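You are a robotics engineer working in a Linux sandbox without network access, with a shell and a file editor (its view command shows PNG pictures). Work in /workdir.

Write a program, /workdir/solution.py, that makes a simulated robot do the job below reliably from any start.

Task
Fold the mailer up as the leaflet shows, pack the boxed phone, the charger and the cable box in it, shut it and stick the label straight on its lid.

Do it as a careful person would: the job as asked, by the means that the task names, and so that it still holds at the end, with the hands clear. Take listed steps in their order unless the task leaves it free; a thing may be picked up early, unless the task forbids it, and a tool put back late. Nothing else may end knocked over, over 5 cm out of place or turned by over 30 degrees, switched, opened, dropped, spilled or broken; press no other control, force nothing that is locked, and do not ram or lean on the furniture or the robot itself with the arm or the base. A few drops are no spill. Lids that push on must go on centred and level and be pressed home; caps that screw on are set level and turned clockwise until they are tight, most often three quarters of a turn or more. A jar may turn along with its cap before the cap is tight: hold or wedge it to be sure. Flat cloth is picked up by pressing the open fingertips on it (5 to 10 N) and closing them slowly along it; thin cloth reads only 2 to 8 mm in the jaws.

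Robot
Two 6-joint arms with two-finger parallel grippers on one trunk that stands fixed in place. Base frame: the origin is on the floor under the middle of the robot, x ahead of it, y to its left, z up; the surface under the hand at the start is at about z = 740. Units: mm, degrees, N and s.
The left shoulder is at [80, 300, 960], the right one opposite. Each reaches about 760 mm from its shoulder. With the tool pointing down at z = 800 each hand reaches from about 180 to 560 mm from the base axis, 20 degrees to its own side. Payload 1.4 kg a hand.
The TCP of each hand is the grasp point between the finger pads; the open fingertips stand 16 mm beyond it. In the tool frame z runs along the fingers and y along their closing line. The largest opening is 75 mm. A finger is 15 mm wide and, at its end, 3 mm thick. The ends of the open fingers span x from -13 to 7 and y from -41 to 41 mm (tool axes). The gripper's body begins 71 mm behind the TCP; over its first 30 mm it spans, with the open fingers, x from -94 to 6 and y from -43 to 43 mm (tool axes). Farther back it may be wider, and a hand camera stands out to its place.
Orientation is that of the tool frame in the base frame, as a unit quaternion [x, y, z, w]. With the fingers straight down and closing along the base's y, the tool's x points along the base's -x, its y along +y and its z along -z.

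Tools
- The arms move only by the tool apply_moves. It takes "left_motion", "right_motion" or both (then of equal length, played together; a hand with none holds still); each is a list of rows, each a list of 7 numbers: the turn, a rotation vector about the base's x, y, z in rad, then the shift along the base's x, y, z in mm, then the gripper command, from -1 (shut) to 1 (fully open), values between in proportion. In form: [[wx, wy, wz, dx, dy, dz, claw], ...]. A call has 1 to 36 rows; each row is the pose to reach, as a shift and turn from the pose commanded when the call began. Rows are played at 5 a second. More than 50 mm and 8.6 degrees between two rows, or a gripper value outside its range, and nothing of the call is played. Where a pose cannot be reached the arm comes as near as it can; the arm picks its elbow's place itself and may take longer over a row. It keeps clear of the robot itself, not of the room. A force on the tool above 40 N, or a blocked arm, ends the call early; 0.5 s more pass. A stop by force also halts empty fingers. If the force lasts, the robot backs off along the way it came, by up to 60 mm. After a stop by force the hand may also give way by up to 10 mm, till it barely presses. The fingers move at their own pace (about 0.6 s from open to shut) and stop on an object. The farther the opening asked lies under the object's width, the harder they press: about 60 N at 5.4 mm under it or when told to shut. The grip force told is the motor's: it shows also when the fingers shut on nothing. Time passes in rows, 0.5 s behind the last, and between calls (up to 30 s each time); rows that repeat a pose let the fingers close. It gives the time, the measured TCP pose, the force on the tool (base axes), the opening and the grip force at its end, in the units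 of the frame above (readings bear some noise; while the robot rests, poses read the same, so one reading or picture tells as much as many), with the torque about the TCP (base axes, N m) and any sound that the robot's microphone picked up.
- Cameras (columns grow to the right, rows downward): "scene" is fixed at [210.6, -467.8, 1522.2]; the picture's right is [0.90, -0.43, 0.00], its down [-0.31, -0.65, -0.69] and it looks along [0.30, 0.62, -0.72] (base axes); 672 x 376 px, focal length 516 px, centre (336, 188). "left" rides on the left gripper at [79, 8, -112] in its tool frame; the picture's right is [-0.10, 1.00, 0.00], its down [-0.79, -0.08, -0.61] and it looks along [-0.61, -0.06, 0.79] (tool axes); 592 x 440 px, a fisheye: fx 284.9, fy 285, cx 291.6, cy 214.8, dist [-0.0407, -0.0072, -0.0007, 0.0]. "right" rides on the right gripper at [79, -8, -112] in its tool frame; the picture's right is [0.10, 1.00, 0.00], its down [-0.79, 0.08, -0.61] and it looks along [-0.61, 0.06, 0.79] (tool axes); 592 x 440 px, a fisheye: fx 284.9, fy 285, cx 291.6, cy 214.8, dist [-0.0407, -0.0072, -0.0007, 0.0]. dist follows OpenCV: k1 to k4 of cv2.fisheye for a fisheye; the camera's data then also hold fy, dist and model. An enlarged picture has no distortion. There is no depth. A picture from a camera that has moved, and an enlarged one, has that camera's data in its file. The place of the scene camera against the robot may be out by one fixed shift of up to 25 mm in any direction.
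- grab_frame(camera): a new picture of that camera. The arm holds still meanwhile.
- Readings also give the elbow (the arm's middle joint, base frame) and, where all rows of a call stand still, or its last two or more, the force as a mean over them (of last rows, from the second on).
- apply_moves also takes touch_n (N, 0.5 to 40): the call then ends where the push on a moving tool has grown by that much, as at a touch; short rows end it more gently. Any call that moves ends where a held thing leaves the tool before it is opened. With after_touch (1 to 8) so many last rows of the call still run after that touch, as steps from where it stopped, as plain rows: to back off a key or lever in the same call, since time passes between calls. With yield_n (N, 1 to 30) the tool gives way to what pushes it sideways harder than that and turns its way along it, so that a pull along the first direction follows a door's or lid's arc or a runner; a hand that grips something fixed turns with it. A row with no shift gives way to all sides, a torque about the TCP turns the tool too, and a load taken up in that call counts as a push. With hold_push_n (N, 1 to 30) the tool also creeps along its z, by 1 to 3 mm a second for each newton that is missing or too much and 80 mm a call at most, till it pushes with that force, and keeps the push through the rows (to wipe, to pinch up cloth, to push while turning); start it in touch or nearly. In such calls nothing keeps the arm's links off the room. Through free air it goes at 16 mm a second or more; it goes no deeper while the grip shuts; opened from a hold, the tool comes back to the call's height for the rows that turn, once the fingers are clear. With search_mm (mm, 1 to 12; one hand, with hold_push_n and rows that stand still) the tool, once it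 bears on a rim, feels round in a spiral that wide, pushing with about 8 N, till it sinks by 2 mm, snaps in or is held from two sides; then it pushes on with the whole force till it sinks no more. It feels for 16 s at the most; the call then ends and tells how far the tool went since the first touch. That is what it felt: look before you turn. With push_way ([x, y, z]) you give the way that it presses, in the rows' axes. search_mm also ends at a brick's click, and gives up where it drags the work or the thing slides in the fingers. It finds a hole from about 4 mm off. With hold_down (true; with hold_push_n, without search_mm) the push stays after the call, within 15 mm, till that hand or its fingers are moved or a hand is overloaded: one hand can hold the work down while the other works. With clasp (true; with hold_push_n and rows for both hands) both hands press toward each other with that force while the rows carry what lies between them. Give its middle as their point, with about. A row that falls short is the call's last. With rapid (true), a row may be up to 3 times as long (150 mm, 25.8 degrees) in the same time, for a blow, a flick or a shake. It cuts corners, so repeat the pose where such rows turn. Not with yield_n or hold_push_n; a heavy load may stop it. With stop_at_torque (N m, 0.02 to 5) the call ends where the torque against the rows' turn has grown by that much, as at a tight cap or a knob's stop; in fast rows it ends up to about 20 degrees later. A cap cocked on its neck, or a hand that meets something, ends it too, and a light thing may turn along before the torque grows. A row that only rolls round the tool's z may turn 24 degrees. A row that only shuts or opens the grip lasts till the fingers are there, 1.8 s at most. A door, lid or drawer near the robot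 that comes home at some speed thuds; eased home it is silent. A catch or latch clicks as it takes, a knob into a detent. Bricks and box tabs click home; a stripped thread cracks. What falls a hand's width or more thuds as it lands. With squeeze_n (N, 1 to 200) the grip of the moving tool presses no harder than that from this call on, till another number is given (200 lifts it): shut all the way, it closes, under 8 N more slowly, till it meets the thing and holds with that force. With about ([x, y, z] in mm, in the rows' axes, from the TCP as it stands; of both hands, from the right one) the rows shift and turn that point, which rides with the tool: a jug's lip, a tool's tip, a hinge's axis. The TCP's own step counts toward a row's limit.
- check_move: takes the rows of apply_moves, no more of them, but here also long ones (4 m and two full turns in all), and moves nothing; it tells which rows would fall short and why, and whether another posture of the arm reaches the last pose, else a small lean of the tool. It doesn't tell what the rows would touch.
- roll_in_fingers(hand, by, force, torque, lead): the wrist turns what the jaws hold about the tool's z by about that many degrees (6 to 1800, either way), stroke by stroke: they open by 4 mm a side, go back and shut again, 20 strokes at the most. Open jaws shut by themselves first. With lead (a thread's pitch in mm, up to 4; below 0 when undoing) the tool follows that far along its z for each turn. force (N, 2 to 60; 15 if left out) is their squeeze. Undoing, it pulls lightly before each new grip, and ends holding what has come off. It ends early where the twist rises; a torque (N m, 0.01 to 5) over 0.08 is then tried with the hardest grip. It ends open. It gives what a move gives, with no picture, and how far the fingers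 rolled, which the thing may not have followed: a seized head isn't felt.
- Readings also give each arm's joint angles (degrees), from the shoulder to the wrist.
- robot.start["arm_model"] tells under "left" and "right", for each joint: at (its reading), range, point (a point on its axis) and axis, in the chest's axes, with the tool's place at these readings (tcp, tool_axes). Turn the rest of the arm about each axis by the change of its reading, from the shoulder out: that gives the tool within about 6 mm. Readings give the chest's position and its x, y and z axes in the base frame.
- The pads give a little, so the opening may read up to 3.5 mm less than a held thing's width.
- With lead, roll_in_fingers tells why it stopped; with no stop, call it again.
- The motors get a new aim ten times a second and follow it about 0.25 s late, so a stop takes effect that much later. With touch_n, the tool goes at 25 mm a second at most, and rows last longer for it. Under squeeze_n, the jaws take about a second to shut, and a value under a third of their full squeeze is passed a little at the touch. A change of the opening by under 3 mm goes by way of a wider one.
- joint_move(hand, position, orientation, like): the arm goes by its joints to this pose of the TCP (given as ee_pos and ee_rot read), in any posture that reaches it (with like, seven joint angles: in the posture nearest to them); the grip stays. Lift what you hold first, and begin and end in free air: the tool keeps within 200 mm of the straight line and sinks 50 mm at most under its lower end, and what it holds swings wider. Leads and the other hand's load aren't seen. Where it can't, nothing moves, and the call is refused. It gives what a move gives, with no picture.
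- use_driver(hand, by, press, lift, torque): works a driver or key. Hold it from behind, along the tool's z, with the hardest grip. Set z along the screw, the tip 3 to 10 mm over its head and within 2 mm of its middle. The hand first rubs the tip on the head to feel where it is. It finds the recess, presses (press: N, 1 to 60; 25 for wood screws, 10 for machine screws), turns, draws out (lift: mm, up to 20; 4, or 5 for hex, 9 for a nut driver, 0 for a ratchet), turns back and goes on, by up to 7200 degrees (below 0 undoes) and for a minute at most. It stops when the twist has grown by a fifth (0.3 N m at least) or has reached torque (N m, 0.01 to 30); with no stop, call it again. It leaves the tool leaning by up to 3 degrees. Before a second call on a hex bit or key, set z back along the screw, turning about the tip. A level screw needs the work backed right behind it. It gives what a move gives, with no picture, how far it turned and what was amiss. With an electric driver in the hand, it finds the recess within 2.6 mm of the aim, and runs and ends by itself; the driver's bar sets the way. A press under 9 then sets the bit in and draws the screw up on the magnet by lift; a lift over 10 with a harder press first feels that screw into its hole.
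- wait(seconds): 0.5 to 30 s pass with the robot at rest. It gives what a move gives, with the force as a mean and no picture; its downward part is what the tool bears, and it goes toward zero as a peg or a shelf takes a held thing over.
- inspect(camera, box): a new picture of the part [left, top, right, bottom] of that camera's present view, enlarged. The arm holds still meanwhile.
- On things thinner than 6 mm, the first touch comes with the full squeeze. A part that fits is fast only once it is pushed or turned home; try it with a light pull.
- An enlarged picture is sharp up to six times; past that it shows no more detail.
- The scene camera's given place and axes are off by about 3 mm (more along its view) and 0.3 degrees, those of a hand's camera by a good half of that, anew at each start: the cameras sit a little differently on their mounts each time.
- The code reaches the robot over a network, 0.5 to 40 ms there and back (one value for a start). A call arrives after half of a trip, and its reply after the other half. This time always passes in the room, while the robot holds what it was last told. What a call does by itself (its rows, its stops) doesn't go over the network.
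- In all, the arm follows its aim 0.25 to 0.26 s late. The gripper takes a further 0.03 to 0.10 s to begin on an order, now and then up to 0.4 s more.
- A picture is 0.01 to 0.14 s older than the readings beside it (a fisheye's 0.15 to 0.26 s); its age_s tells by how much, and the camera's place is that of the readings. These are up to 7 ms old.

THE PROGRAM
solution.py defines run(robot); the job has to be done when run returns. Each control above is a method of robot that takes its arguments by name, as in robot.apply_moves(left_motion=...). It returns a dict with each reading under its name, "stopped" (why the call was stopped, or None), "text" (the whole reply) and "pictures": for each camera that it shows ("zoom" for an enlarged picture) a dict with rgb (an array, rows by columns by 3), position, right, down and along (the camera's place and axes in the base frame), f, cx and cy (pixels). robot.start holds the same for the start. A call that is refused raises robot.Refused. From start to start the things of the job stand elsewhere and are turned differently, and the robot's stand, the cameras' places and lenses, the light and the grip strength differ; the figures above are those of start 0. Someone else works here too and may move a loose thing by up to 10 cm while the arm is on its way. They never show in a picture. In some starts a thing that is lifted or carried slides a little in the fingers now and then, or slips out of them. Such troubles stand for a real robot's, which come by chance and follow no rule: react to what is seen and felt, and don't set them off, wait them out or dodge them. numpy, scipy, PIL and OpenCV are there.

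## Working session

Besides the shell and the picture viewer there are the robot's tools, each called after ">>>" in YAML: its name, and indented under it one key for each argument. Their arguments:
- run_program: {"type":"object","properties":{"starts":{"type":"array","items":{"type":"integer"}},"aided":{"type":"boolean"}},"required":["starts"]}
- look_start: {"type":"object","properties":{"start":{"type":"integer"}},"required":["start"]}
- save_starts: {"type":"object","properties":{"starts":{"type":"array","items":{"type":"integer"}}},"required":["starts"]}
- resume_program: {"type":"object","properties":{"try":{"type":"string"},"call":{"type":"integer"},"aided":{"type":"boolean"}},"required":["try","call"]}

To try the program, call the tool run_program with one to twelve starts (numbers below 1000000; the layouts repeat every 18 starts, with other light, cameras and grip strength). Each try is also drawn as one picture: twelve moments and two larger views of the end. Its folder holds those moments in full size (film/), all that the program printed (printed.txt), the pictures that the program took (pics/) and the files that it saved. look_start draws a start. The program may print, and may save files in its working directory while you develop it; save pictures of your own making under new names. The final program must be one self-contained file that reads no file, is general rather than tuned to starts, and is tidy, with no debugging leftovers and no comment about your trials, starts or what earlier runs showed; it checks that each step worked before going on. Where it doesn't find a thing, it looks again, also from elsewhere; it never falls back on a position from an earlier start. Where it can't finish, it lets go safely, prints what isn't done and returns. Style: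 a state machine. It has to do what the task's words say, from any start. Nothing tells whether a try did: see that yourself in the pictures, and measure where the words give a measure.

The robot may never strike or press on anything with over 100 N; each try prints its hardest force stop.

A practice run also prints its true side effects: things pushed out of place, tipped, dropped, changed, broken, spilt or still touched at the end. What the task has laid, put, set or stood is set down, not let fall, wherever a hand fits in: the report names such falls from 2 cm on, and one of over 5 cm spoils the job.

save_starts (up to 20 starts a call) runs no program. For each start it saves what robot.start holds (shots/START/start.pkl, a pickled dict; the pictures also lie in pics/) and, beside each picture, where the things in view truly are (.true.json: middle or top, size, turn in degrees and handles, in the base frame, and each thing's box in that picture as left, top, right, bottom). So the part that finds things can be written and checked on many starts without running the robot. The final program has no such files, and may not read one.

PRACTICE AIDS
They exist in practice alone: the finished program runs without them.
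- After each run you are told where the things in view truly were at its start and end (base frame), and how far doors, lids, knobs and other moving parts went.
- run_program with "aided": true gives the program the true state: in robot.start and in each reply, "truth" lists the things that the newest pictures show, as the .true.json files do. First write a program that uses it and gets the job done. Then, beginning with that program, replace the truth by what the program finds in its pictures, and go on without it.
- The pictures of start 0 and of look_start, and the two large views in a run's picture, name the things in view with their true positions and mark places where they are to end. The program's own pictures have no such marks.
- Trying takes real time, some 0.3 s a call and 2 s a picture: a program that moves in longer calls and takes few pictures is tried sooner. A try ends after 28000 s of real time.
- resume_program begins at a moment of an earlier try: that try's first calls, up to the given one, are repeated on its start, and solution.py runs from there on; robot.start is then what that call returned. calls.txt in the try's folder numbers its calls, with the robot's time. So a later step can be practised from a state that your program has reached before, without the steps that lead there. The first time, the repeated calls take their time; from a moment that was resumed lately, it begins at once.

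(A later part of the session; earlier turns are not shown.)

```bash
cd /workdir && cat src/f_eyes.py
```

```text
# ---------------------------------------------------------------- finding things

LENS = vec(79, 0, -112)                             # a hand's camera in its tool frame
LENS_AXIS = vec(-0.61, 0, 0.79)
CLEAR_SIGHT = unit(vec(-0.33, 0, 1))                # the way it looks past the fingers
HALF_SIZE = {"phone": vec(28, 65, 10), "cable box": vec(17, 40, 9), "charger": vec(20, 24, 13), "label": vec(30, 42, 0),
             "feeder": vec(60, 59, 37.5)}
GOODS = ("phone", "charger", "cable box")


def looking(eye, target, up=(-1, 0, 0)):
    """Tool pose from which the camera at eye sees a target past the fingers, with the picture's top toward up."""
    sight = unit(target - eye)
    return tip_at(eye, axes(sight, cross(sight, vec(*up))) @ axes(CLEAR_SIGHT, (0, 1, 0)).T, LENS)


def nearest_turn(G, like):
    """The pose G of a box or, if that is more like another pose, G turned by half a turn."""
    return G if G[:3, 0] @ like[:3, 0] > 0 else G @ pose((0, 0, 0), yaw_turn(180))


def tinted(name, red, blue, light):
    """How well pixels fit a thing, by the logarithms of their redness, blueness and brightness against the table's."""
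    if name == "table":
        return ramp(np.hypot(red, blue), 0.14, 0.09) * ramp(light, 0.6, 0.4)
    if name == "phone":
        return ramp(blue - 0.3 * red, 0.08, 0.3)
    if name == "cable box":
        return ramp(red + blue, -0.25, -0.65) * ramp(red, 0.05, -0.05) * ramp(light, -0.15, 0.15)
    if name == "charger":
        return ramp(red, 0.53, 0.68) * ramp(blue, -0.35, -0.5)
    if name == "shaded label":
        return ramp(np.hypot(red - 0.16, blue + 0.19), 0.36, 0.26) * ramp(light, 0.2, 0.45)
    neutral = ramp(np.hypot(red - 0.16, blue + 0.19), 0.2, 0.12)
    return neutral * (ramp(light, 0.4, 0.85) if name == "label" else ramp(light, 0.45, 0.3))


def match(values, outline, place, levels):
    """Move a place (yaw, x, y), in ever finer steps, to where values(P) falls most from within outline(place) to
    beyond it. levels give the step and span of the shift and of the turn. Returns the place, that fall and the share
    of the outline that is in sight."""
    for step, span, turn_step, turn_span in levels:
        grid = np.arange(-span, span + 0.01, step)
        shifts = np.stack(np.meshgrid(grid, grid, [0.0]), -1).reshape(-1, 1, 3)
        found = []
        for yaw in place[0] + np.arange(-turn_span, turn_span + 0.01, turn_step):
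            Q, X = outline(yaw, *place[1:])
            fall = values(Q - max(step, 1.5) * X + shifts) - values(Q + max(step, 1.5) * X + shifts)
            k = np.argmax(np.nansum(fall, 1))
            found.append((np.nansum(fall[k]) / len(Q), np.isfinite(fall[k]).mean(), vec(yaw, *(place[1:] + shifts[k, 0, :2]))))
        score, seen, place = max(found, key=lambda item: item[0])
    return place, score, seen


def box_outline(half, foot, eye):
    """The outline that a box standing at the height foot shows from eye."""
    X = np.repeat(vec((1, 0, 0), (0, 1, 0), (-1, 0, 0), (0, -1, 0)), 8, 0)
    Q = (X + cross(UP, X) * np.tile(np.linspace(-0.85, 0.85, 8), 4)[:, None]) * half

    def outline(yaw, x, y):
        R = yaw_turn(yaw)
        P, out = Q @ R.T + (x, y, foot), X @ R.T
        return P + np.outer(((eye - P) * out).sum(1) < 0, 2 * half[2] * UP), out
    return outline


class Eyes:
    """Finds the mailer and the things round it, and follows the mailer's shape."""

    # Where the left hand's camera goes to look round, and what it looks at; the right hand mirrors it.
    LOOKOUTS = [((230, 170, 1120), (400, 90, 740)), ((290, 280, 1100), (520, 300, 740)), ((250, 290, 1080), (300, 300, 740))]

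    def __init__(self, rig):
        self.rig, self.world = rig, rig.world
        self.table_colour = {}
        self.table_edges = None                             # x of the near one, y of the left one

    def reader(self, view, name):
        """What tells for points how well a view shows a thing's colour there; nan where they are hidden."""
        colour, shown = view.colour + 3, view.maps[..., 3] > 0
        if name == "mailer":
            image = view.maps[..., 2]
        else:
            r, g, b = colour.transpose(2, 0, 1)
            table = shown & (b > 1.25 * r) & (b > 1.08 * g) & (b < 1.9 * r) & (b > 35)
            if table.mean() > 0.08 or view.camera not in self.table_colour:
                self.table_colour[view.camera] = np.median(colour[table if table.any() else shown], 0)
            r, g, b = np.log(colour / self.table_colour[view.camera]).transpose(2, 0, 1)
            image = tinted(name, r - g, b - g, g)
            if name != "table":
                image = cv2.morphologyEx(image, cv2.MORPH_CLOSE, np.ones((5, 5), np.uint8))
        pic, image = self.world.pic(view), np.where(shown, image, np.nan).astype(np.float32)

        def values(P):
            px = project(P.reshape(-1, 3), pic).astype(np.float32).reshape(*P.shape[:2], 2)
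            return cv2.remap(image, px[..., 0], px[..., 1], cv2.INTER_LINEAR, borderValue=np.nan)
        return values

    def look_round(self, aside=0.0):
        """Pictures of the whole table, from places that lie up to so many millimetres from the usual ones."""
        rig, views = self.rig, []
        for eye, target in self.LOOKOUTS:
            eye = eye + aside * rig.rng.uniform((-0.3, -0.3, -1), (1, 1, 0))
            stops = {hand: [Stop(looking(eye * (1, SIDE[hand], 1), vec(*target) * (1, SIDE[hand], 1)))] for hand in HANDS}
            if views:
                rig.move(220, **stops)
            else:
                for hand in sorted(HANDS, key=lambda hand: SIDE[hand] * self.world.tool(hand)[1, 3]):
                    rig.travel(hand, stops[hand])
            views += [rig.view(hand) for hand in HANDS]
        return views + [rig.view("scene")]

    def seek_mailer(self, view, place, span, turn_span):
        """Where a view shows the mailer, in the shape that it has, within these spans of a place; how clearly."""
        world, eye = self.world, self.world.pic(view)["position"]
        shape = panel_frames(np.eye(4), world.angles)

        def outline(*place):
            M = standing(place, world.table + HALF_CARD)
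            _, Q, X, kind = visible_edges({name: M @ F for name, F in shape.items()}, eye)
            pick = np.flatnonzero(kind == AGAINST_ROOM)
            pick = pick[np.linspace(0, len(pick) - 1, 70).astype(int)]
            return Q[pick], X[pick]
        levels = [(16, span, 8, turn_span), (6, 18, 3, 6), (2.5, 5, 1, 2)]
        return match(self.reader(view, "mailer"), outline, place, levels)[:2]

    def find_blank(self, views):
        """Find the flat blank in the pictures of a look round, and set the cameras right by it."""
        world, (*by_hand, scene) = self.world, views[:2] + views[-1:]
        found = [self.seek_mailer(view, vec(0, 400, 0), 224, 176) for view in (scene, *by_hand)]
        world.x[30:33], clearness = max(found, key=lambda item: item[1] + 0.1 * (item is found[0]))
        if clearness < 0.3:
            raise Trouble("the blank is not to be seen")
        for view in by_hand:
            world.aim(view, 10)
        world.fit(by_hand, (12, 8, 5, 3, 2, 2))
        self.calibrate()
        world.x[27:29] += (world.place - self.seek_mailer(scene, world.place, 48, 8)[0])[1:]
        found, sought = world.fit([scene])
        if found < 0.5 * sought + 30:
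            raise Trouble("the pictures do not agree on the blank")
        for view in views[:-1]:
            view.rest[:] = 0
            world.aim(view, 2)

    def calibrate(self):
        """Look at the blank from close by, in postures like those of the work."""
        centre = np.clip(apply(self.world.mailer, (0, 30, 0)) + (10, 0, 0), (300, -40, 0), (440, 60, 0))
        for tilt, roll, at in ((25, 50, (0, 120, 870)), (20, -40, (-40, 115, 860)), (30, 0, (20, 95, 850))):
            self.rig.move(200, **{hand: [Stop(pose(centre + vec(*at) * (1, s, 1), yaw_turn(-35 * s) @ turn((0, -tilt, 0)) @ yaw_turn(roll * s) @ DOWN))]
                                  for hand, s in SIDE.items()})
            views = [self.rig.view(hand) for hand in HANDS]
            for view in views:
                self.world.aim(view, 3)
            self.world.fit(views)

    def spot(self, views, name, foot, near=(480, 0), radius=620):
        """The pose of one of the goods or of the label, lying at the height foot within radius of near; None if no view shows it."""
        half, found = HALF_SIZE[name], []
        grid = TABLE_GRID + (foot + half[2]) * UP
        for view in views:
            values, eye = self.reader(view, name), self.world.pic(view)["position"]
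            image = np.nan_to_num(values(grid)) * (np.linalg.norm(grid[..., :2] - near, axis=-1) < radius + half[1])
            image *= np.linalg.norm((grid - eye)[..., :2], axis=-1) < 1.6 * (eye[2] - foot)
            _, _, stats, middles = cv2.connectedComponentsWithStats((image > 0.5).astype(np.uint8))
            for area, middle in zip(stats[1:, 4] * CELL ** 2 / (4 * half[0] * half[1]), middles[1:]):
                if 0.3 < area < 2.4:
                    start = vec(0, *(grid[0, 0, :2] + CELL * middle[::-1]))
                    levels = [(4, 24, 10, 90), (1.5, 4.5, 3, 9), (0.5, 1.5, 0.75, 2.25)]
                    place, fall, seen = match(values, box_outline(half, foot, eye), start, levels)
                    distance = np.linalg.norm(eye - vec(*place[1:], foot))
                    if seen > 0.5 and fall > 0.3 * seen * np.clip(380 / distance, 0.6, 1):
                        found.append((fall * (1.5 - distance / 2000), place))
        return standing(max(found, key=lambda item: item[0])[1], foot + half[2]) if found else None

    def find_good(self, views, name, near=(480, 0), radius=620):
        """Find one of the goods, at the height of whatever it lies on."""
        others = {other: box for other, box in self.rig.boxes.items() if other != name}
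        foot = self.world.footing(vec(*near, 0), others) if radius < 200 else self.world.table
        G = self.spot(views, name, foot, near, radius)
        if G is not None and abs(self.world.footing(G[:3, 3], others) - foot) > 5:
            G = self.spot(views, name, self.world.footing(G[:3, 3], others), G[:2, 3], 40)
        if G is not None:
            self.rig.boxes[name] = G, HALF_SIZE[name]
        return G is not None

    def held_good(self, view, name, G):
        """Where a view shows the good that should stand level in the fingers at G; they leave only its length in doubt."""
        half = HALF_SIZE[name]
        outline = box_outline(half, G[2, 3] - half[2], self.world.pic(view)["position"])
        place, fall, seen = match(self.reader(view, name), outline, place_of(G), [(3, 27, 1, 0), (1, 3, 1, 0)])
        along = G[:2, 1] @ (place[1:] - G[:2, 3]) * (fall > 0.3 * seen > 0.04)
        return G @ pose((0, along, 0))

    def gauge_height(self, views, name):
        """Correct the height at which a hand is thought to be, by where the lines of sight to a thing cross in two of
        its pictures."""
        G, half = self.rig.boxes[name][0], HALF_SIZE[name]
        seen = [self.spot([view], name, G[2, 3] - half[2], G[:2, 3], 60) for view in views]
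        if all(place is not None for place in seen):
            sights = [place[:3, 3] - self.world.pic(view)["position"] for place, view in zip(seen, views)]
            parallax, apart = (sights[1] / sights[1][2] - sights[0] / sights[0][2])[:2], seen[0][:2, 3] - seen[1][:2, 3]
            size = max(np.linalg.norm(parallax), 0.01)
            if np.linalg.norm(apart) < 8 + 35 * size:
                self.world.lower(views[1].camera, apart @ parallax / size ** 2, 1 / size)

    def gauge_label(self, view):
        """Correct the height at which a hand is thought to be, by how large its picture shows the label."""
        L, half, steps = self.rig.boxes["label"][0], HALF_SIZE["label"], np.linspace(-8, 8, 65)
        for share in (0.75, 0.75):
            if (L := self.spot([view], "label", L[2, 3], L[:2, 3], 60)) is None:
                return
            eye = self.world.pic(view)["position"]
            Q, X = box_outline(half, L[2, 3], eye)(*place_of(L))
            across = self.reader(view, "label")(Q[:, None] + steps[:, None] * X[:, None])
            clear = (across[:, :4].min(1) > 0.7) & (across[:, -4:].max(1) < 0.3) & np.isfinite(across).all(1)
            if clear.sum() < 16:
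                return
            Q, X, beyond, weights = Q[clear] - L[:3, 3], X[clear], 16 * across[clear].mean(1) - 8, np.ones(clear.sum())
            A = np.column_stack([(Q * X).sum(1), X[:, :2], cross(Q, X)[:, 2]])
            for _ in range(8):
                fit = np.linalg.lstsq(A * weights[:, None], beyond * weights, rcond=None)[0]
                weights = 1 / np.hypot(1, (beyond - A @ fit) / 0.3)
            self.world.lower(view.camera, share * (eye[2] - L[2, 3]) * fit[0] / (1 + fit[0]), 1.0)

    def held_label(self, view, L):
        """Where a view shows the label that should hang in the fingers at L; None if it does not."""
        half, values = HALF_SIZE["label"], self.reader(view, "shaded label")
        Q = vec(*[(s * half[0], y, 0) for s in (1, -1) for y in range(-24, 40, 6)], *[(x, half[1], 0) for x in range(-24, 25, 8)])
        X = np.where(Q[:, 1:2] < half[1], np.sign(Q) * (1, 0, 0), (0, 1, 0))
        place, fall, seen = match(lambda P: values(apply(L, P)), lambda *place: (apply(standing(place, 0), Q), X @ yaw_turn(place[0]).T),
                                  vec(0, 0, 0), [(3, 21, 4, 28), (1, 3, 1.5, 4.5), (0.5, 1, 0.5, 1.5)])
        return L @ standing(place, 0) if seen > 0.4 and fall > 0.45 * seen else None

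    def find_label(self, views, **where):
        """Find the label, and its feeder under the end that is stuck on."""
        L = self.spot(views, "label", self.world.table + 2 * HALF_SIZE["feeder"][2], **where)
        if L is None:
            return False
        if where:
            L = nearest_turn(L, self.rig.boxes["label"][0])
        else:
            beside = np.array([[(x, s * y, 0) for x in (-45, 45) for y in (40, 60, 80)] for s in (1, -1)])
            dark = np.nansum([self.reader(view, "feeder")(apply(L, beside)) for view in views], (0, 2))
            L = L @ pose((0, 0, 0), yaw_turn(180 * (dark[1] > dark[0])))
        self.rig.boxes["label"] = L, HALF_SIZE["label"] + UP
        self.rig.boxes["feeder"] = L @ pose((0, 41, -HALF_SIZE["feeder"][2])), HALF_SIZE["feeder"]
        return True

    def find_room(self, views):
        """Find the table's edges, the leaflet and whatever else stands about, by where the views show the bare table."""
        boxes, table = self.rig.boxes, self.world.table
        readers = [self.reader(view, "table") for view in views]

        def bare(height):
            shown = [cv2.erode((np.nan_to_num(values(TABLE_GRID + (table + height) * UP)) > 0.5).astype(np.uint8), np.ones((2, 2), np.uint8))
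                     for values in readers]
            return np.max(shown, 0)
        blank = np.zeros(TABLE_GRID.shape[:2], np.uint8)
        for name, F in self.world.frames().items():
            cv2.fillPoly(blank, [cells(apply(F, np.insert(PANELS[name]["poly"], 2, 0, 1))).round().astype(np.int32)], 1)
        _, parts, stats, _ = cv2.connectedComponentsWithStats(bare(0) | cv2.dilate(blank, np.ones((3, 3), np.uint8)))
        taken = (parts != 1 + np.argmax(stats[1:, 4])).astype(np.float32)
        x, y = TABLE_GRID[..., 0], TABLE_GRID[..., 1]
        self.table_edges = x[np.argmax(taken[:, 70:170].mean(1) < 0.6), 0], y[0, np.flatnonzero(taken[40:120].mean(0) < 0.6)[-1]]

        def foot(yaw, x, y):
            Q = np.array([(0, v, 0) for v in range(-190, 191, 20)] + [(u, v, 0) for u in (15, 35, 55) for v in (-205, 205)], float)
            return apply(standing((yaw, x, y), 0), Q), np.where(Q[:, :1] == 0, (-1, 0, 0), np.sign(Q) * (0, 1, 0)) @ yaw_turn(yaw).T
        place = match(lambda P: on_map(taken, P), foot, vec(0, 690, 0), [(12, 168, 4, 28), (5, 15, 1.5, 4.5)])[0]
        boxes["leaflet"] = standing(place, table) @ pose((0, 0, 0), turn((0, -50, 0))) @ pose((190, 0, -30)), vec(190, 210, 30)
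        unknown = (x > self.table_edges[0] + 15) & (y < self.table_edges[1] - 15) & (x < min(place[1], 700))
        unknown &= cv2.dilate(blank, np.ones((9, 9), np.uint8)) == 0
        for G, half in boxes.values():
            unknown &= box_distance(apply(inverse(G), TABLE_GRID + (table + 10) * UP), 0, half) > 28
        self.rig.clutter = []
        for height, top in ((0, 50), (60, 135)):
            unknown &= bare(height) == 0
            solid = cv2.morphologyEx(unknown.astype(np.uint8), cv2.MORPH_OPEN, np.ones((3, 3), np.uint8))
            self.rig.clutter.append((table + top, np.minimum(CELL * cv2.distanceTransform(1 - solid, cv2.DIST_L2, 5), 999)))

    def track(self, views, moved=(1, 3), **ranges):
        """Bring the mailer's place and shape up to date from views. It may have turned and shifted by about moved, and the
        hinges named lie within their ranges. If the views do not fit then, it is sought farther away."""
        world, fits = self.world, []
        x, P = world.x.copy(), world.P.copy()
        for span, turn_span in ((0, 0), (32, 8), (112, 40), (208, 176)):
            if span < min(3 * moved[1] - 20, 100):
                continue
            world.x, world.P = x.copy(), P.copy()
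            for view in views:
                view.rest[:] = 0
            if span:
                world.x[30:33] = max((self.seek_mailer(view, world.place, span, turn_span) for view in views), key=lambda item: item[1])[0]
            world.loosen(*((2, 6) if span else moved), 1.5)
            world.scan(views, ranges)
            found, sought = world.fit(views)
            fits.append(((found + 10) / (sought + 12) - 0.04 * len(fits), world.x, world.P, [view.rest.copy() for view in views]))
            if fits[-1][0] > 0.6:
                return
        share, world.x, world.P, rests = max(fits, key=lambda fit: fit[0])
        for view, rest in zip(views, rests):
            view.rest = rest
        if share < 0.45:
            world.x, world.P = x, P
            raise Trouble("the mailer is not where or as it should be")

    def blindness(self, posture, other, hinges):
        """How badly the camera of a posture shows the angles of these hinges, past its own gripper and the other one."""
        T, frames = posture.T[0], self.world.frames()
        eye = apply(T, LENS)
        panel, Q, X, kind = visible_edges(frames, eye, [NAMES.index(name) for name in hinges])
        sight = (Q - eye) / np.linalg.norm(Q - eye, axis=1)[:, None] ** 2
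        seen = (units(sight) @ T[:3, :3] @ LENS_AXIS > 0.75) * np.where(kind == AGAINST_ROOM, 1, 0.4)
        for gripper, reach in ((posture, units(sight)[:, None] * np.arange(50, 160, 18)[:, None]), (other, (Q - eye)[:, None] * np.arange(0.3, 1, 0.1)[:, None])):
            seen = seen * (gripper.distance((eye + reach).reshape(-1, 3)).reshape(reach.shape[:2]).min(1) > 8)
        cost = 0
        for name in hinges:
            point, axis = hinge_line(frames, name)
            told = ((cross(axis, Q - point) * X).sum(1) * np.linalg.norm(sight, axis=1)) ** 2 @ (seen * (panel == NAMES.index(name)))
            cost += 0.3 / (told + 0.03)
        return cost

    def lookout(self, target, hands=HANDS, hinges=(), steep=False):
        """The picture of a hand, with shut fingers, that has gone to where its camera has a good view of a point and of
        these hinges; a steep one looks into the box."""
        rig, clouds, found = self.rig, {}, []
        for hand in hands:
            other, now = rig.posture(OTHER[hand]), self.world.tool(hand)

            def cost(x, hand=hand, other=other, now=now):
                eye = target + x[3] * unit(vec(x[0], x[1] * SIDE[hand], 1))
                stop = Stop(looking(eye, target, polar(180 + x[2] * SIDE[hand])))
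                rated, posture = rig.rate(hand, [stop], clouds)
                rated += shortfall(posture.from_arm(other), 25, 60) * (1 if OTHER[hand] in rig.busy else 0.03) + gap(now, stop.T)[0] / 150
                rated += self.blindness(posture, other, hinges) if hinges and rated < PROHIBITIVE else 10 * len(hinges)
                slant = (x[:2] - (-0.12, 0)) / 0.15 if steep else (x[:2] - (-0.4, 0.6)) / 0.45
                return rated + slant @ slant + (x[2] / 70) ** 2, (hand, stop)
            found.append(search(cost, [(-1.1, 0.4), (-0.5, 1.3), (-90, 60), (260, 340)], rig.rng, 32)[:2])
        rated, (hand, stop) = min(found, key=lambda item: item[0])
        if rated >= PROHIBITIVE:
            raise Trouble("there is no place to look from")
        rig.travel(hand, [stop])
        return rig.view(hand)

    def aside(self, hand, stop, target):
        """A stop near another from which the hand's camera sees a target at another angle."""
        sight = unit(target - apply(stop.T, LENS))

        def cost(x):
            other = shifted(stop, x)
            return self.rig.rate(hand, [other], {})[0] + ((np.linalg.norm(cross(x, sight)) - 80) / 15) ** 2 + (x @ sight / 30) ** 2, other
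        return search(cost, [(-80, 80), (-80, 80), (0, 80)], self.rig.rng, 20)[1]

    def review(self, moved=(3, 10), hands=HANDS, **ranges):
        """Look at the whole mailer with a hand's camera and the scene camera."""
        rig, frames = self.rig, self.world.frames()
        middle = apply(self.world.mailer, (0, 60, 40))
        target = np.mean([middle] + [card_cloud(frames, set(NAMES) - set(ranges)).mean(0)] * bool(ranges), 0)
        self.track([self.lookout(target, hands, list(ranges)), rig.close_up(middle, 190)], moved, **ranges)
```

```bash
cd /workdir && cat src/d_world.py; cat dbg.py
```

```text
# ---------------------------------------------------------------- what the pictures tell

FIXED = 0.05                                        # the doubt about a hinge that is taken not to move


def behind_box(eye, Q, G, half):
    """Which points a box hides from eye."""
    start = apply(inverse(G), eye)
    ends = (np.array([-half, half])[:, None] - start) / (apply(inverse(G), Q) - start + 1e-9)
    near, far = ends.min(0).max(1), ends.max(0).min(1)
    return (near < np.minimum(far, 1)) & (far > 0)


class View:
    """A picture with the maps that edges are looked for in. Grippers, arms (as balls) and goods may hide them."""

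    def __init__(self, camera, pic, hands, balls, q=None, way=None, goods=()):
        self.camera, self.raw, self.q, self.way = camera, pic, q, way
        self.hands, self.balls, self.goods = hands, balls, goods
        self.rest = np.zeros(6)
        self.colour = cv2.GaussianBlur(pic["rgb"].astype(np.float32), (0, 0), 0.7)
        r, g, b = self.colour.transpose(2, 0, 1)
        total = r + g + b + 25
        hue = (g - b) / np.maximum(r - b, 4)
        card = (np.clip(((r - b) / total - 0.03) / 0.05, 0, 1) * np.clip((hue - 0.4) / 0.08, 0, 1)
                * np.clip((0.95 - hue) / 0.1, 0, 1) * np.clip((total - 110) / 40, 0, 1))
        warmth = (r - b) / 110 / np.sqrt(np.maximum(cv2.blur(total, (9, 9)), 100) / 400)
        self.maps = np.dstack([np.sqrt(total / 400), warmth, card, self.unmasked()]).astype(np.float32)

    def unmasked(self):
        pic = self.raw
        mask = np.zeros(pic["rgb"].shape[:2], np.uint8)
        for T, opening in self.hands:
            for hull in gripper_hulls(opening):
                P = apply(T, hull)
                P = np.concatenate([p + (P - p) * f for p in P for f in (0.25, 0.5, 1)])
                P = P[(P - pic["position"]) @ pic["along"] > 5]
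                if len(P) > 3:
                    cv2.fillConvexPoly(mask, cv2.convexHull(np.clip(project(P, pic), -3000, 3000).astype(np.int32)), 1)
        for centre, radius in self.balls:
            sight = unit(centre - pic["position"])
            across = unit(cross(sight, pic["down"]))
            P = centre + radius * np.array([across * c + cross(sight, across) * s for c, s, _ in map(polar, range(0, 360, 30))])
            if sight @ pic["along"] > 0.3:
                cv2.fillConvexPoly(mask, cv2.convexHull(np.clip(project(P, pic), -3000, 3000).astype(np.int32)), 1)
        free = 1 - cv2.dilate(mask, np.ones((7, 7), np.uint8))
        free[:2] = free[-2:] = free[:, :2] = free[:, -2:] = 0
        if "dist" in pic:
            y, x = np.mgrid[:free.shape[0], :free.shape[1]]
            free[np.hypot(x - pic["cx"], y - pic["cy"]) > 0.98 * pic["f"]] = 0
        return free

    def sample(self, px):
        grid = px.astype(np.float32).reshape(-1, px.shape[-2], 2)
        return cv2.remap(self.maps, grid[..., 0], grid[..., 1], cv2.INTER_LINEAR).reshape(*px.shape[:-1], 4)

    def tip_mark(self, T):
        """How far, in the frame T of its shut gripper, the camera sits from its given place, by the fingertip's outline."""
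        depth = np.arange(2, 22, 1.5)
        sides = [np.column_stack([np.full(len(depth), 6.5), s * (1.7 + 0.155 * depth), 16 - depth]) for s in (1, -1)]
        end = np.array([(6.5, y, 14.4) for y in (-0.6, -0.3, 0, 0.3, 0.6)])
        outward = np.concatenate([np.tile((0, s, 0), (len(depth), 1)) for s in (1, -1)] + [np.tile((0.5, 0, 0.9), (5, 1))])
        camera = apply(inverse(T), self.raw["position"])
        up = unit(cross(vec(0, 1, 0), TIP - camera))
        shifts = np.array([(0, y, 0) + up * h for y in np.arange(-4, 4.1, 0.2) for h in np.arange(-4, 4.1, 0.25)])
        colours = []
        for s in (1, -1):
            P = np.concatenate([*sides, end]) + 0.8 * s * outward - shifts[:, None]
            px = project(apply(T, P.reshape(-1, 3)), self.raw).astype(np.float32).reshape(len(shifts), -1, 2)
            colours.append(cv2.remap(self.colour, px[..., 0], px[..., 1], cv2.INTER_LINEAR))
        body = project(apply(T, [(6.5, y, -14) for y in (-3, 3)]), self.raw).astype(int)
        grey = self.colour[body[:, 1], body[:, 0]].mean(0)
        contrast = np.linalg.norm(colours[0] - grey, axis=-1) - np.linalg.norm(colours[1] - grey, axis=-1)
        score = contrast[:, :-5].mean(1) + 0.5 * contrast[:, -5:].mean(1)
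        return shifts[np.argmax(score)] if contrast[np.argmax(score), -5:].mean() > 30 else None

    def edge_strength(self, pic, Q, X, kind, reach):
        """Across each edge point: offsets in pixels, the strength of an edge there, usable or not, pixels per mm."""
        p = project(Q, pic)
        n = 2 * (project(Q + 0.5 * X, pic) - p)
        scale = np.linalg.norm(n, axis=1) + 1e-9
        t = np.arange(-reach - 4, reach + 4.01, 0.5)
        m = self.sample(p[:, None] + (n / scale[:, None])[:, None] * t[None, :, None])
        count = len(t) - 16

        def at(d, channel):
            return m[:, 8 + d:8 + d + count, channel]
        light, warm, beyond = at(-2, 0) - at(2, 0), at(-2, 1) - at(2, 1), at(8, 2)
        free = np.minimum(np.minimum(at(-6, 3), at(6, 3)), at(0, 3)) > 0.99
        for G, half in self.goods:
            free[behind_box(pic["position"], Q, G, half + 3)] = False
        outline = (np.maximum(warm, 0) + 0.5 * np.maximum(light, 0) + 0.3 * np.maximum(-light, 0) * (1 - beyond)) * (1 - 0.6 * beyond)
        strength = np.where(kind[:, None] == AGAINST_ROOM, outline, 1.5 * np.hypot(light, 0.5 * warm))
        return t[8:8 + count], strength * (0.1 + 0.9 * at(-6, 2)) * free, free[:, count // 2], scale


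class World:
    """Kalman filter over the arms' joint offsets (a lasting part and one that changes with the posture),
    the scene camera's mount, the mailer's place and its hinge angles."""

    OFFSET = {"left": slice(0, 6), "right": slice(12, 18)}
    LOCAL = {"left": slice(6, 12), "right": slice(18, 24)}
    SCENE = slice(24, 30)
    MAILER = slice(30, 34)                                  # yaw, x, y, height of the table
    HINGE = {name: 34 + k for k, name in enumerate(HINGES)}
    SIZE = 34 + len(HINGES)
    LOCAL_SIGMA = vec(0.15, 0.17, 0.22, 0.4, 0.4, 0.4)
    HAND_SCATTER = vec(0.1, 0.1, 0.1, 0.3, 0.3, 0.3)        # of a hand's camera about its calibrated pose

    def __init__(self, arms):
        self.arms, self.shapes = arms, {}
        self.x = np.zeros(self.SIZE)
        self.x[33] = 740.0
        self.tip_marks = {hand: [] for hand in HANDS}       # shifts of a hand's camera on its mount, one a picture
        arm = [0.8, 0.8, 1.2, 2.5, 2.5, 2.5, *self.LOCAL_SIGMA]
        self.P = np.diag(vec(*arm, *arm, 0.3, 0.3, 0.3, 14, 14, 14, 5, 20, 20, 1, *[FIXED] * len(HINGES)) ** 2)

    @property
    def table(self):
        return self.x[33]

    @property
    def place(self):
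        return self.x[30:33].copy()

    @property
    def mailer(self):
        return standing(self.place, self.table + HALF_CARD)

    @property
    def angles(self):
        return {name: self.x[k] for name, k in self.HINGE.items()}

    def frames(self, place=None, **changed):
        """The panels' poses, if need be at another place or with other hinge angles."""
        key = self.x.tobytes(), place, tuple(sorted(changed.items()))
        if key not in self.shapes:
            if len(self.shapes) > 300:
                self.shapes.clear()
            self.shapes[key] = panel_frames(standing(place or self.place, self.table + HALF_CARD), {**self.angles, **changed})
        return self.shapes[key]

    def footing(self, p, boxes):
        """The height of what a good at p lies on: the table, the mailer's floor or the phone."""
        height = self.table + 2 * HALF_CARD * (np.abs(apply(inverse(self.mailer), p)[:2]) < (90, 57)).all()
        if "phone" in boxes and (np.abs(apply(inverse(boxes["phone"][0]), p)) < boxes["phone"][1])[:2].all():
            height += 2 * boxes["phone"][1][2]
        return height

    def reset(self, k, value, sigma):
        self.x[k] = value
        self.P[k, :] = self.P[:, k] = 0
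        self.P[k, k] = sigma ** 2

    def expect(self, name, angle, sigma):
        self.reset(self.HINGE[name], angle, sigma)

    def loosen(self, turn_sigma, shift_sigma, bend_sigma=0):
        """The mailer may have moved, and its hinges that are neither flat nor locked may have bent, by about this much."""
        self.P[[30, 31, 32], [30, 31, 32]] += vec(turn_sigma, shift_sigma, shift_sigma) ** 2
        for k in self.HINGE.values():
            self.P[k, k] += bend_sigma ** 2 * (abs(self.x[k]) > 5 and self.P[k, k] > FIXED ** 2)

    def lock(self, end):
        for name, angle in (("outer", 90), ("top", 80), ("inner", 100), ("front ear", 91), ("back ear", 91)):
            self.expect(name + end, angle, FIXED)

    def offset(self, hand):
        return self.x[self.OFFSET[hand]] + self.x[self.LOCAL[hand]]

    def drift(self, hand, degrees):
        """An arm's joints have moved so far: what was known of its local offsets fades."""
        local, kept = self.LOCAL[hand], np.exp(-degrees / 70 - 0.03)
        self.x[local] *= kept
        self.P[local, :] *= kept
        self.P[:, local] *= kept
        self.P[local, local] += np.diag((1 - kept ** 2) * self.LOCAL_SIGMA ** 2)

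    def lower(self, hand, by, sigma):
        """A hand has been found to be lower than thought, by about so much."""
        arm, H = self.arms[hand], np.zeros(self.SIZE)
        H[self.OFFSET[hand]] = H[self.LOCAL[hand]] = arm.jacobian(arm.q, arm.reading[:3, 3])[5]
        self.P[self.LOCAL[hand], self.LOCAL[hand]] += np.diag(4 * self.LOCAL_SIGMA ** 2)
        gain = self.P @ H / (H @ self.P @ H + sigma ** 2)
        self.x -= gain * by
        self.P -= np.outer(gain, H @ self.P)

    def true_joints(self, hand, q, way):
        return q + self.offset(hand) - LASH * way

    def tool(self, hand):
        arm = self.arms[hand]
        return self.correction(hand, arm.q, arm.way) @ arm.reading

    def correction(self, hand, q, way):
        arm = self.arms[hand]
        return arm.forward(self.true_joints(hand, q, way)) @ inverse(arm.forward(q))

    def placed(self, view):
        """The picture with its camera's best known place, the point it turns about, and how the state moves it."""
        J = np.zeros((6, self.SIZE))
        if view.camera == "scene":
            J[:, self.SCENE] = np.eye(6)
            return moved(view.raw, twist(self.x[self.SCENE], view.raw["position"])), view.raw["position"], J
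        arm, q = self.arms[view.camera], self.true_joints(view.camera, view.q, view.way)
        T = arm.forward(q)
        mount = np.median(self.tip_marks[view.camera] or [np.zeros(3)], 0)
        J[:, self.OFFSET[view.camera]] = J[:, self.LOCAL[view.camera]] = arm.jacobian(q, T[:3, 3])
        return moved(view.raw, twist(view.rest, T[:3, 3]) @ T @ pose(mount) @ inverse(arm.forward(view.q))), T[:3, 3], J

    def pic(self, view):
        return self.placed(view)[0]

    def support(self, views, frames, panels=None, reach=1.5):
        """How well the pictures show the edges of these panels: above 0 for each point with an edge, below without."""
        total = 0.0
        for view in views:
            pic = self.pic(view)
            _, Q, X, kind = visible_edges(frames, pic["position"], panels)
            if len(Q):
                _, strength, free, _ = view.edge_strength(pic, Q, X, kind, reach)
                full = np.where(kind == AGAINST_ROOM, 0.3, 0.15)
                total += ((np.minimum(strength.max(1) / full, 1) - 0.35) * np.where(kind == AGAINST_ROOM, 1, 0.6) * free).sum()
        return total

    def scan(self, views, ranges):
        """Set hinges, parents first, to the angles within their ranges that the pictures support best.
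        In doubt, they stay as expected."""
        best = [(0.0, {})]
        for name, (low, high) in ranges.items():
            expected, carried = np.clip(self.angles[name], low, high), PANELS[name]["carries"]
            later = [k for other in ranges if NAMES.index(other) in carried[1:] for k in PANELS[other]["carries"]]
            panels, grown = np.setdiff1d(carried, later), []
            for (score, shape), angle in itertools.product(best, [expected, *np.arange(low, high + 0.1, 3.0)]):
                shape = {**shape, name: angle}
                grown.append((score + self.support(views, self.frames(**shape), panels, 2.0) - 3 * ramp(abs(angle - expected), 0, 25), shape))
            best = sorted(grown, key=lambda item: -item[0])[:9 if later else 1]
        for name, angle in best[0][1].items():
            self.expect(name, angle, 5)

    def aim(self, view, span):
        """Turn a picture's camera by up to span degrees so that the mailer's outline comes to lie on the card's."""
        pic, centre, _ = self.placed(view)
        _, Q, X, kind = visible_edges(self.frames(), pic["position"])
        Q, X = Q[kind == AGAINST_ROOM][::2], X[kind == AGAINST_ROOM][::2]
        if len(Q) < 10:
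            return
        for step, extent in ((1.0, span), (0.4, 1.0)):
            pic = self.pic(view)
            grid = np.arange(-extent, extent + 0.01, step)
            tried = np.array([pic["right"] * a + pic["down"] * b + pic["along"] * c
                              for a in grid for b in grid for c in (-extent / 2, 0, extent / 2)])
            width = np.linalg.norm(Q - pic["position"], axis=1)[:, None] * np.radians(step) * 1.2
            turns = Rotation.from_rotvec(-np.radians(tried)).as_matrix()
            P = np.einsum("kij,nj->kni", turns, np.concatenate([Q - X * width, Q + X * width]) - centre) + centre
            m = view.sample(project(P.reshape(-1, 3), pic).reshape(len(tried), -1, 2))
            within, beyond = m[:, :len(Q)], m[:, len(Q):]
            score = ((within[..., 2] - beyond[..., 2]) * within[..., 3] * beyond[..., 3]).sum(1)
            view.rest[:3] += tried[np.argmax(score - 0.02 * len(Q) * (np.linalg.norm(tried, axis=1) / span) ** 2)]

    def edge_equations(self, views, reach):
        """For each usable edge point: how the unknowns move it, its offset from the edge found, its weight, its kind."""
        frames, parts = self.frames(), []
        for i, view in enumerate(views):
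            pic, centre, by_state = self.placed(view)
            panel, Q, X, kind = visible_edges(frames, pic["position"])
            if not len(Q):
                continue
            t, strength, free, scale = view.edge_strength(pic, Q, X, kind, reach)
            peak = np.zeros(strength.shape, bool)
            peak[:, 1:-1] = (strength[:, 1:-1] >= strength[:, :-2]) & (strength[:, 1:-1] > strength[:, 2:])
            score = np.minimum(strength, 0.5) * peak * np.exp(-0.72 * (t / reach) ** 2)
            rows, j = np.arange(len(Q)), np.clip(score.argmax(1), 1, len(t) - 2)
            before, at, after = strength[rows, j - 1], strength[rows, j], strength[rows, j + 1]
            offset = t[j] + 0.25 * np.clip((before - after) / np.minimum(before - 2 * at + after, -1e-6), -1, 1)
            weight = np.clip((score[rows, j] > 0) * (at - 0.03) / 0.15, 0, 1) * np.where(kind == AGAINST_ROOM, 1, 0.35)
< truncated lines 278-420 >
...k,v,1)
        m=r.mailer()
        if abs(m[0]-w.x[31])>5 or abs(m[1]-w.x[32])>5 or abs(wrap(m[3]-w.x[30]))>2: print('  mailer moved',w.x[30:33])
    return A
Stop.torque=np.zeros(3)
def logged(job):
    """one line per move into log.txt"""
    rig=job.rig; r=rig.robot; w=rig.world; out=open('log.txt','w',buffering=1)
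    def line(hands):
        M=inverse(w.mailer); fr=sys._getframe(2); names=[]
        while fr and fr.f_code.co_name!='run':
            if fr.f_code.co_name not in('send','play','follow','go','move','take'): names.append(fr.f_code.co_name)
            fr=fr.f_back
        s=f'{r.n} t{r.last.get("clock",0):.0f} {"<".join(names[:2])}'
        for h in HANDS:
            a=rig.arms[h]; g=rig.goal[h]
            if h in hands or (g is not None and g.load.any()):
                t=tip(rig,h); e=t-apply(M,apply(g.T,TIP)) if g is not None else vec(0,0,0)
                s+=f' {h[0].upper()}{t} e{e} felt{(M[:3,:3]@rig.felt(h)).round().astype(int)} F{np.linalg.norm(a.force):.0f}'
                if a.opening>0.3: s+=f' o{a.opening:.1f}/{r.last.get(h+"_gripper_force",0):.0f}'
        out.write(' '.join((s+f' | {short(r.angles())} m{r.mailer()[:2]}{r.mailer()[3:]}').split()).replace('[ ','[')+'\n')
    real=rig.send
    def send(rows,options):
        try: real(rows,options)
        finally: line(rows[0])
    rig.send=send; rig.log=lambda *a:out.write(' '.join(map(str,a))+'\n'); rig.line=lambda:line(()); r.say=rig.log
import sys
_restore=restore
def restore(robot,path=None):
    job,resumed=_restore(robot,path); logged(job); return job,resumed
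def snap(w,v,tag):
    if v is not None: cv2.imwrite(f'fit_{tag}.png',draw(w.pic(v),w.frames(),2))
def desc(w,way):
    M=inverse(w.mailer); out=[]
    for T in way.posture.T[[1,-1]]:
        L=M@T; b=-L[:3,2]; out.append(f'tip{apply(L,TIP).round()} az{heading(b):.0f} tilt{np.degrees(np.arccos(b[2])):.0f} x{L[:3,0]}')
    return ' '.join((f'{way.hand} {way.cost:.1f} '+' -> '.join(out)).split())
def refit(job,hand,loose=(2,6)):
    w=job.world; v=job.rig.view(hand); m=job.rig.robot.mailer()
    if 'mailer' in job.rig.robot.fresh and not getattr(job,'dry',0) and np.hypot(m[0]-w.x[31],m[1]-w.x[32])>12: print('  SYNC mailer',m,w.x[30:33]); w.x[30:33]=m[3],m[0],m[1]
    w.loosen(*loose); w.fit([v]); snap(w,v,job.rig.robot.n)
    if v is not None: job.rig.log('fit',w.x[30:34],short(w.angles),'| true',short(job.rig.robot.angles()))
def do_push(job,name,plans,sec,keep=False,hands=HANDS):
    f=job.folder; rig=job.rig; w=job.world
    c,work,hold=min((f.two_handed(*f.push_plan(name,*p),hands) for p in plans),key=lambda r:r[0])
    if c>=100:
        for p in plans:
            for h in hands: why(job,f.best_way(*f.push_plan(name,*p),[h]))
        raise Trouble('no way')
    print(name,round(c,1),desc(w,work),'\n  hold',desc(w,hold).split('->')[1])
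    f.hold(hold); rig.travel(work.hand,work.stops); refit(job,work.hand,(1,3)); f.push(work,name,sec)
    if not keep: f.release()
    return work
def why(job,way):
    rig=job.rig; w=job.world; P=way.posture; a=rig.arms[way.hand]; q=P.q-w.offset(way.hand)
    print('   ',desc(w,way)); print('    margin',a.margin(q).round(),'worst q',q[np.argmin(a.margin(q))].round(),'table',P.from_table(w.table).min().round(),{n:int(P.from_box(*b).min()) for n,b in rig.boxes.items() if P.from_box(*b).min()<25})
    out=[]
    for k,s in enumerate(way.stops):
        g={n:P.from_cloud(apply(w.frames(**s.shape)[n],CARD_POINTS[n]),slice(k,k+1))[0] for n in NAMES if n not in s.touch}; n=min(g,key=g.get); out.append(f'{n}:{g[n]:.0f}')
    print('    card',*out)

def do_roll(job,e):
    f=job.folder; rig=job.rig; w=job.world; h={'L':'left','R':'right'}[e]
    work=f.best_way(*f.roll_plan(e),[h]); hold=f.best_way(*f.pinch_plan(e),[OTHER[h]],lambda way:f.crowding(work,way),30)
    print('roll',e,desc(w,work),'\n  hold',desc(w,hold).split('->')[0],f.crowding(work,hold))
    if work.cost+hold.cost>100: why(job,work); why(job,hold); raise Trouble('no way')
    rig.travel(hold.hand,hold.stops); refit(job,hold.hand,(1,3)); f.pinch(hold)
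    rig.travel(h,work.stops); refit(job,h,(1,3)); f.roll(work,e); f.release()

def do_side(job,e,steps='fbnr',to=None):
    f=job.folder; rig=job.rig; w=job.world; h={'L':'left','R':'right'}[e]; s=SIGN[e]
    if to:
        keep=w.x[30:33].copy(); w.x[30:33]=to; roll=f.best_way(*f.roll_plan(e),[h]); hold=f.best_way(*f.pinch_plan(e),[OTHER[h]],lambda way:f.crowding(roll,way),30); print(f.crowding(roll,hold)); w.x[30:33]=keep
        rig.travel(hold.hand,hold.build()); refit(job,hold.hand,(1,3)); f.pinch(hold); f.slide(*to)
    if f.holding: hold=Way(f.holding,None,[rig.here(f.holding)],rig.posture(f.holding,[rig.here(f.holding)]*2),0); roll=f.best_way(*f.roll_plan(e),[h],lambda way:f.crowding(way,hold))
    else: roll=f.best_way(*f.roll_plan(e),[h]); hold=f.best_way(*f.pinch_plan(e),[OTHER[h]],lambda way:f.crowding(roll,way),30)
    print('roll',e,desc(w,roll),'\n  hold',desc(w,hold).split('->')[0],f.crowding(roll,hold))
    if roll.cost+hold.cost>100: why(job,roll); why(job,hold); raise Trouble('no way')
    if not f.holding: rig.travel(hold.hand,hold.stops); refit(job,hold.hand,(1,3)); f.pinch(hold)
    def push(name,plans,sec):
        way=min((f.best_way(*f.push_plan(name,*p),[h],lambda way:f.crowding(way,hold),150) for p in plans),key=lambda way:way.cost)
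        print(name,desc(w,way),f.crowding(way,hold))
        if way.cost>100: why(job,way); raise Trouble('no way')
        rig.travel(h,way.stops); refit(job,h,(1,3)); f.push(way,name,sec); report(job,name,(h,),sync=True)
    n='back ear'+e
    if 'b' in steps: push(n,[(n,((146.3*s,72),(146.3*s,90)),146,16,None,None,8)],6)
    n='front ear'+e
    if 'f' in steps: push(n,[(n,((146.3*s,-72),(146.3*s,-95)),146,16),(n,((128*s,-108),(138*s,-108)),146,22)],6)
    if 'n' in steps: push('back',[('back',((93*s,90),(93*s,108)),93,14)],1)
    if 'f' in steps: checkpoint(job,'ears')
    if 'r' in steps:
        rig.travel(h,roll.stops); refit(job,h,(1,3)); f.roll(roll,e); f.release()
def do_wings(job):
    c=job.closer; rig=job.rig; w=job.world
    for e,h,bend in (('L','left',None),('R','right',106)):
        n='wing'+e; work=c.best_way(*c.wing_plan(e),[h],None,100); hold=c.best_way(*c.clamp_plan(bend),[OTHER[h]],lambda way:c.crowding(work,way.part(0,3)),40)
        print(n,desc(w,work),'\n  hold',desc(w,hold),c.crowding(work,hold.part(0,3)))
        if work.cost+hold.cost>100: why(job,work); why(job,hold); raise Trouble('no way')
        rig.travel(hold.hand,hold.stops[:3]); refit(job,hold.hand,(1,3)); c.pinch(hold)
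        rig.travel(h,work.build()); refit(job,h,(1,3)); c.push(work,n,6); report(job,n,(h,),sync=True)
        if bend: c.bend(hold,2)
        else: c.release()
    report(job,'flap',sync=True)
def do_tuck(job,hands=HANDS):
    c=job.closer; rig=job.rig; w=job.world
    cost,work,hold=c.two_handed(*c.tuck_plan(),hands,(4,None),c.backstop_way)
    print('tuck',cost,desc(w,work),[round(s.grip) for s in work.stops],'\n  hold',desc(w,hold))
    if cost>100: why(job,work); why(job,hold); raise Trouble('no way')
    rig.travel(work.hand,work.stops); refit(job,work.hand,(1,3)); c.draw_lid(work); c.back_up(hold); report(job,'drawn',(work.hand,)); c.tuck(work); c.release(); report(job,'tucked',(work.hand,'scene'),sync=True)

def pack_view(v):
    d={k:x for k,x in vars(v).items() if k not in('maps','colour')}; d['raw']={**v.raw,'rgb':cv2.imencode('.png',v.raw['rgb'])[1]}; d['rest']=v.rest.copy(); return d
def unpack_view(d):
    v=View(d['camera'],{**d['raw'],'rgb':cv2.imdecode(d['raw']['rgb'],1)},d['hands'],d['balls'],d['q'],d['way'],d.get('goods',())); v.rest=d['rest'].copy(); return v
def off_text(job):
    r=job.rig.robot; w=job.world; T=r.angles(False); m=r.mailer()
    bad=' '.join(f"{k.replace('front ear','fe').replace('back ear','be')}:{w.angles[k]:.0f}!{v}" for k,v in T.items() if abs(v-w.angles[k])>5)
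    return f'd[{wrap(w.x[30]-m[3]):.0f} {w.x[31]-m[0]:.0f} {w.x[32]-m[1]:.0f}] {bad}'
def goods_text(job):
    T=job.rig.robot.truth; m=T['mailer']; M=inverse(pose(m['centre'],yaw_turn(m['yaw'])))
    return ' '.join(f"{n[:3]}{apply(M,T[n]['centre']).round().astype(int).tolist()}{wrap(T[n]['yaw']-m['yaw']):.0f}".replace(' ','') for n in ('boxed phone','charger','cable box','label') if n in T and np.abs(apply(M,T[n]['centre'])).max()<120)
def watched(job,troubles=3,until=None,again=2):
    """checkpoints, truth against estimate, recordings of every track"""
    rig=job.rig; r=rig.robot; w=job.world; e=job.eyes; left=[troubles]; last=[None]
    fit=w.fit
    def fitted(views,*a,**k): last[0]=fit(views,*a,**k); return last[0]
    w.fit=fitted; track=e.track; view=rig.view; seen={}
    def viewed(*a,**k): v=view(*a,**k); seen.update(r.angles()); return v
    rig.view=viewed
    def tracked(views,moved=(1,3),**ranges):
        rec=dict(x=w.x.copy(),P=w.P.copy(),views=[pack_view(v) for v in views],moved=moved,ranges=ranges,true=r.angles(False),m=r.mailer(),marks=w.tip_marks,model=r.start['arm_model'],fresh=dict(seen)); ok='FAILED'
        try: track(views,moved,**ranges); ok=''
        finally:
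            pickle.dump(rec,open(f'tr_{r.n:04d}.pkl','wb')); seen.clear()
            rig.log(f'  track {r.n} {ok} {last[0][0]:.0f}/{last[0][1]:.0f}',off_text(job))
            if ok: print(f'  track {r.n} {ok} {last[0][0]:.0f}/{last[0][1]:.0f}',off_text(job))
    e.track=tracked; step=job.step; let_go=job.let_go; slide=job.mover.slide
    def slid(route):
        a=r.mailer(); job.slides=getattr(job,'slides',0)+1
        if job.slides>12: raise KeyboardInterrupt
        try: slide(route)
        finally: print(f'  slide {a[3]},{a[0]},{a[1]} for {route[:14][-1].round().astype(int)} -> {r.mailer()[3]},{r.mailer()[0]},{r.mailer()[1]} #{r.n}',off_text(job))
    job.mover.slide=slid
    def let(): left[0]-=1; let_go()
    job.let_go=let
    def stepped(*s):
        rig.log('=====',*s); n=r.n; step(*s)
        if s[0]=='look' or job.unsure is None:
            m=r.mailer(); print(f'{" ".join(getattr(job,"worked",s) if s[0]=="look" else s)}: {short({k:v for k,v in r.angles(False).items() if k[-1] not in job.done or k[:4]=="wing"})} m{m[3]},{m[0]},{m[1]}',off_text(job),goods_text(job) if s[0] in("pack","lay_label","smooth_label") else "",end=''); checkpoint(job)
            if until and until(job): raise KeyboardInterrupt
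        if s[0]!='look': job.worked=s
        if left[0]<=0 or job.unsure is None and job.state() and job.tries[job.state()]>=again: raise KeyboardInterrupt
    job.step=stepped
def drive(robot,troubles=3,until=None,before=None,again=2,most=1600):
    real=sys.stdout; sys.stdout=open('out.txt','w',buffering=1)
    try:
        job,resumed=restore(robot); watched(job,troubles,lambda job:job.rig.robot.last['clock']>most or until and until(job),again)
        if resumed: job.tries.clear()
        if before: before(job)
        job.run()
    except KeyboardInterrupt: pass
    except Exception:
        import traceback; print(traceback.format_exc()[-900:])
    sys.stdout=real; print(open('out.txt').read().splitlines()[-1][:60])
TRUE_NAME={'phone':'boxed phone'}
def true_of(job,name):
    t=job.rig.robot.truth[TRUE_NAME.get(name,name)]; return np.array([*t['centre'],t['yaw'],t.get('tilt',0)]).round().astype(int)
def early_tests(robot):
    job,_=restore(robot); watched(job,9); rig=job.rig; p=job.packer; lb=job.labeller; w=job.world
    job.survey()
    for name in GOODS:
        try:
            n=0
            while p.packing_way(name,False).cost>30 and n<3:
                n+=1; a=true_of(job,name); way=job.reach_for(name,lambda:p.fetching_way(name)); p.fetch(way,name); aim=rig.boxes[name][0][:3,3].round(); job.locate(name)
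                print('fetch',name,round(way.cost),a,'for',aim,'->',true_of(job,name),'seen',place_of(rig.boxes[name][0]).round(),rig.robot.n)
            if n:
                way=job.reach_for(name,lambda:p.packing_way(name,False)); p.take(way,name); print(' took',rig.arms[way.hand].opening); p.set_down(way.hand); job.locate(name)
        except Trouble as e: print(name,e,rig.robot.n); job.let_go()
    lb.place=lambda end=1: pose(vec(385,-20,840),yaw_turn(-90+90-90*end))
    for _ in range(2):
        try:
            job.locate('label'); take=job.reach_for('label',lb.taking_way); print('label',desc(w,take),len(take.stops),true_of(job,'label'),'seen',place_of(rig.boxes['label'][0]).round(),rig.robot.n)
            lb.take(take); lay=take.then; rig.view(take.hand); print(' taken',rig.arms[take.hand].opening,true_of(job,'label'),rig.robot.n)
            rig.travel(lay.hand,lay.stops); rig.busy.add(lay.hand); L=w.tool(lay.hand)@inverse(lb.grip)
            view=job.eyes.lookout(L[:3,3],[OTHER[take.hand]],steep=True); seen=job.eyes.held_label(view,L)
            print(' held',place_of(L).round(),L[2,3].round(),'seen',seen is not None and place_of(seen).round(),'true',true_of(job,'label'),rig.robot.n)
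            if seen is not None: break
            rig.busy.clear()
        except Trouble as e: print('label',e,rig.robot.n); job.let_go()
def label_test(robot,edges=False):
    real=sys.stdout; sys.stdout=open('out.txt','w',buffering=1)
    try:
        job,_=restore(robot); watched(job,9); rig=job.rig; lb=job.labeller; w=job.world
        job.step('survey'); job.done|={'L','R',*GOODS}
        lb.place=lambda yaw=0: pose(vec(445,20,800),yaw_turn(yaw-90))
        job.arranged=lambda plan,unfit,room: None
        take=lb.take
        def taken(way):
            print(' take',way.hand,round(way.cost),len(way.stops),way.stops[-1].pinching,true_of(job,'label'),'seen',place_of(rig.boxes['label'][0]).round(),rig.robot.n); take(way); rig.view(way.hand); print(' taken',rig.arms[way.hand].opening,true_of(job,'label'))
        lb.take=taken
        if 0 and job.world.place[1]>400 or 0 and job.world.place[2]>150: lb.place=lambda end=1: pose(vec(385,20,742.3 if job.world.place[1]<300 else 742.3),yaw_turn(-90+90-90*end))
        if edges: on=lb.on_label; tw=lb.best_way; lb.best_way=lambda b,bounds,*a,**k: tw(b,bounds,*a,**k) if len(bounds)!=2 else Way('left',None,[type('S',(),{'pinching':0})],type('P',(),{'from_box':lambda *a:np.array([99.])}),999)
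        def lay(way,press,seen):
            print(' lay',round(way.cost),round(press.cost),'off',(inverse(lb.carried())@seen)[:3,3].round(),place_of(inverse(lb.carried())@seen)[0].round(),true_of(job,'label')); raise KeyboardInterrupt
        lb.lay=lay
        for _ in range(4):
            with contextlib.suppress(KeyboardInterrupt):
                if 'label laid' not in job.done: job.step('lay_label' if lb.carrier else 'take_label'); continue
            break
        if 0: job.step('smooth_label'); job.eyes.review(); print(goods_text(job),true_of(job,'label'))
    except Exception:
        import traceback; print(traceback.format_exc()[-900:])
    sys.stdout=real; print(open('out.txt').read().splitlines()[-1][:60])
```

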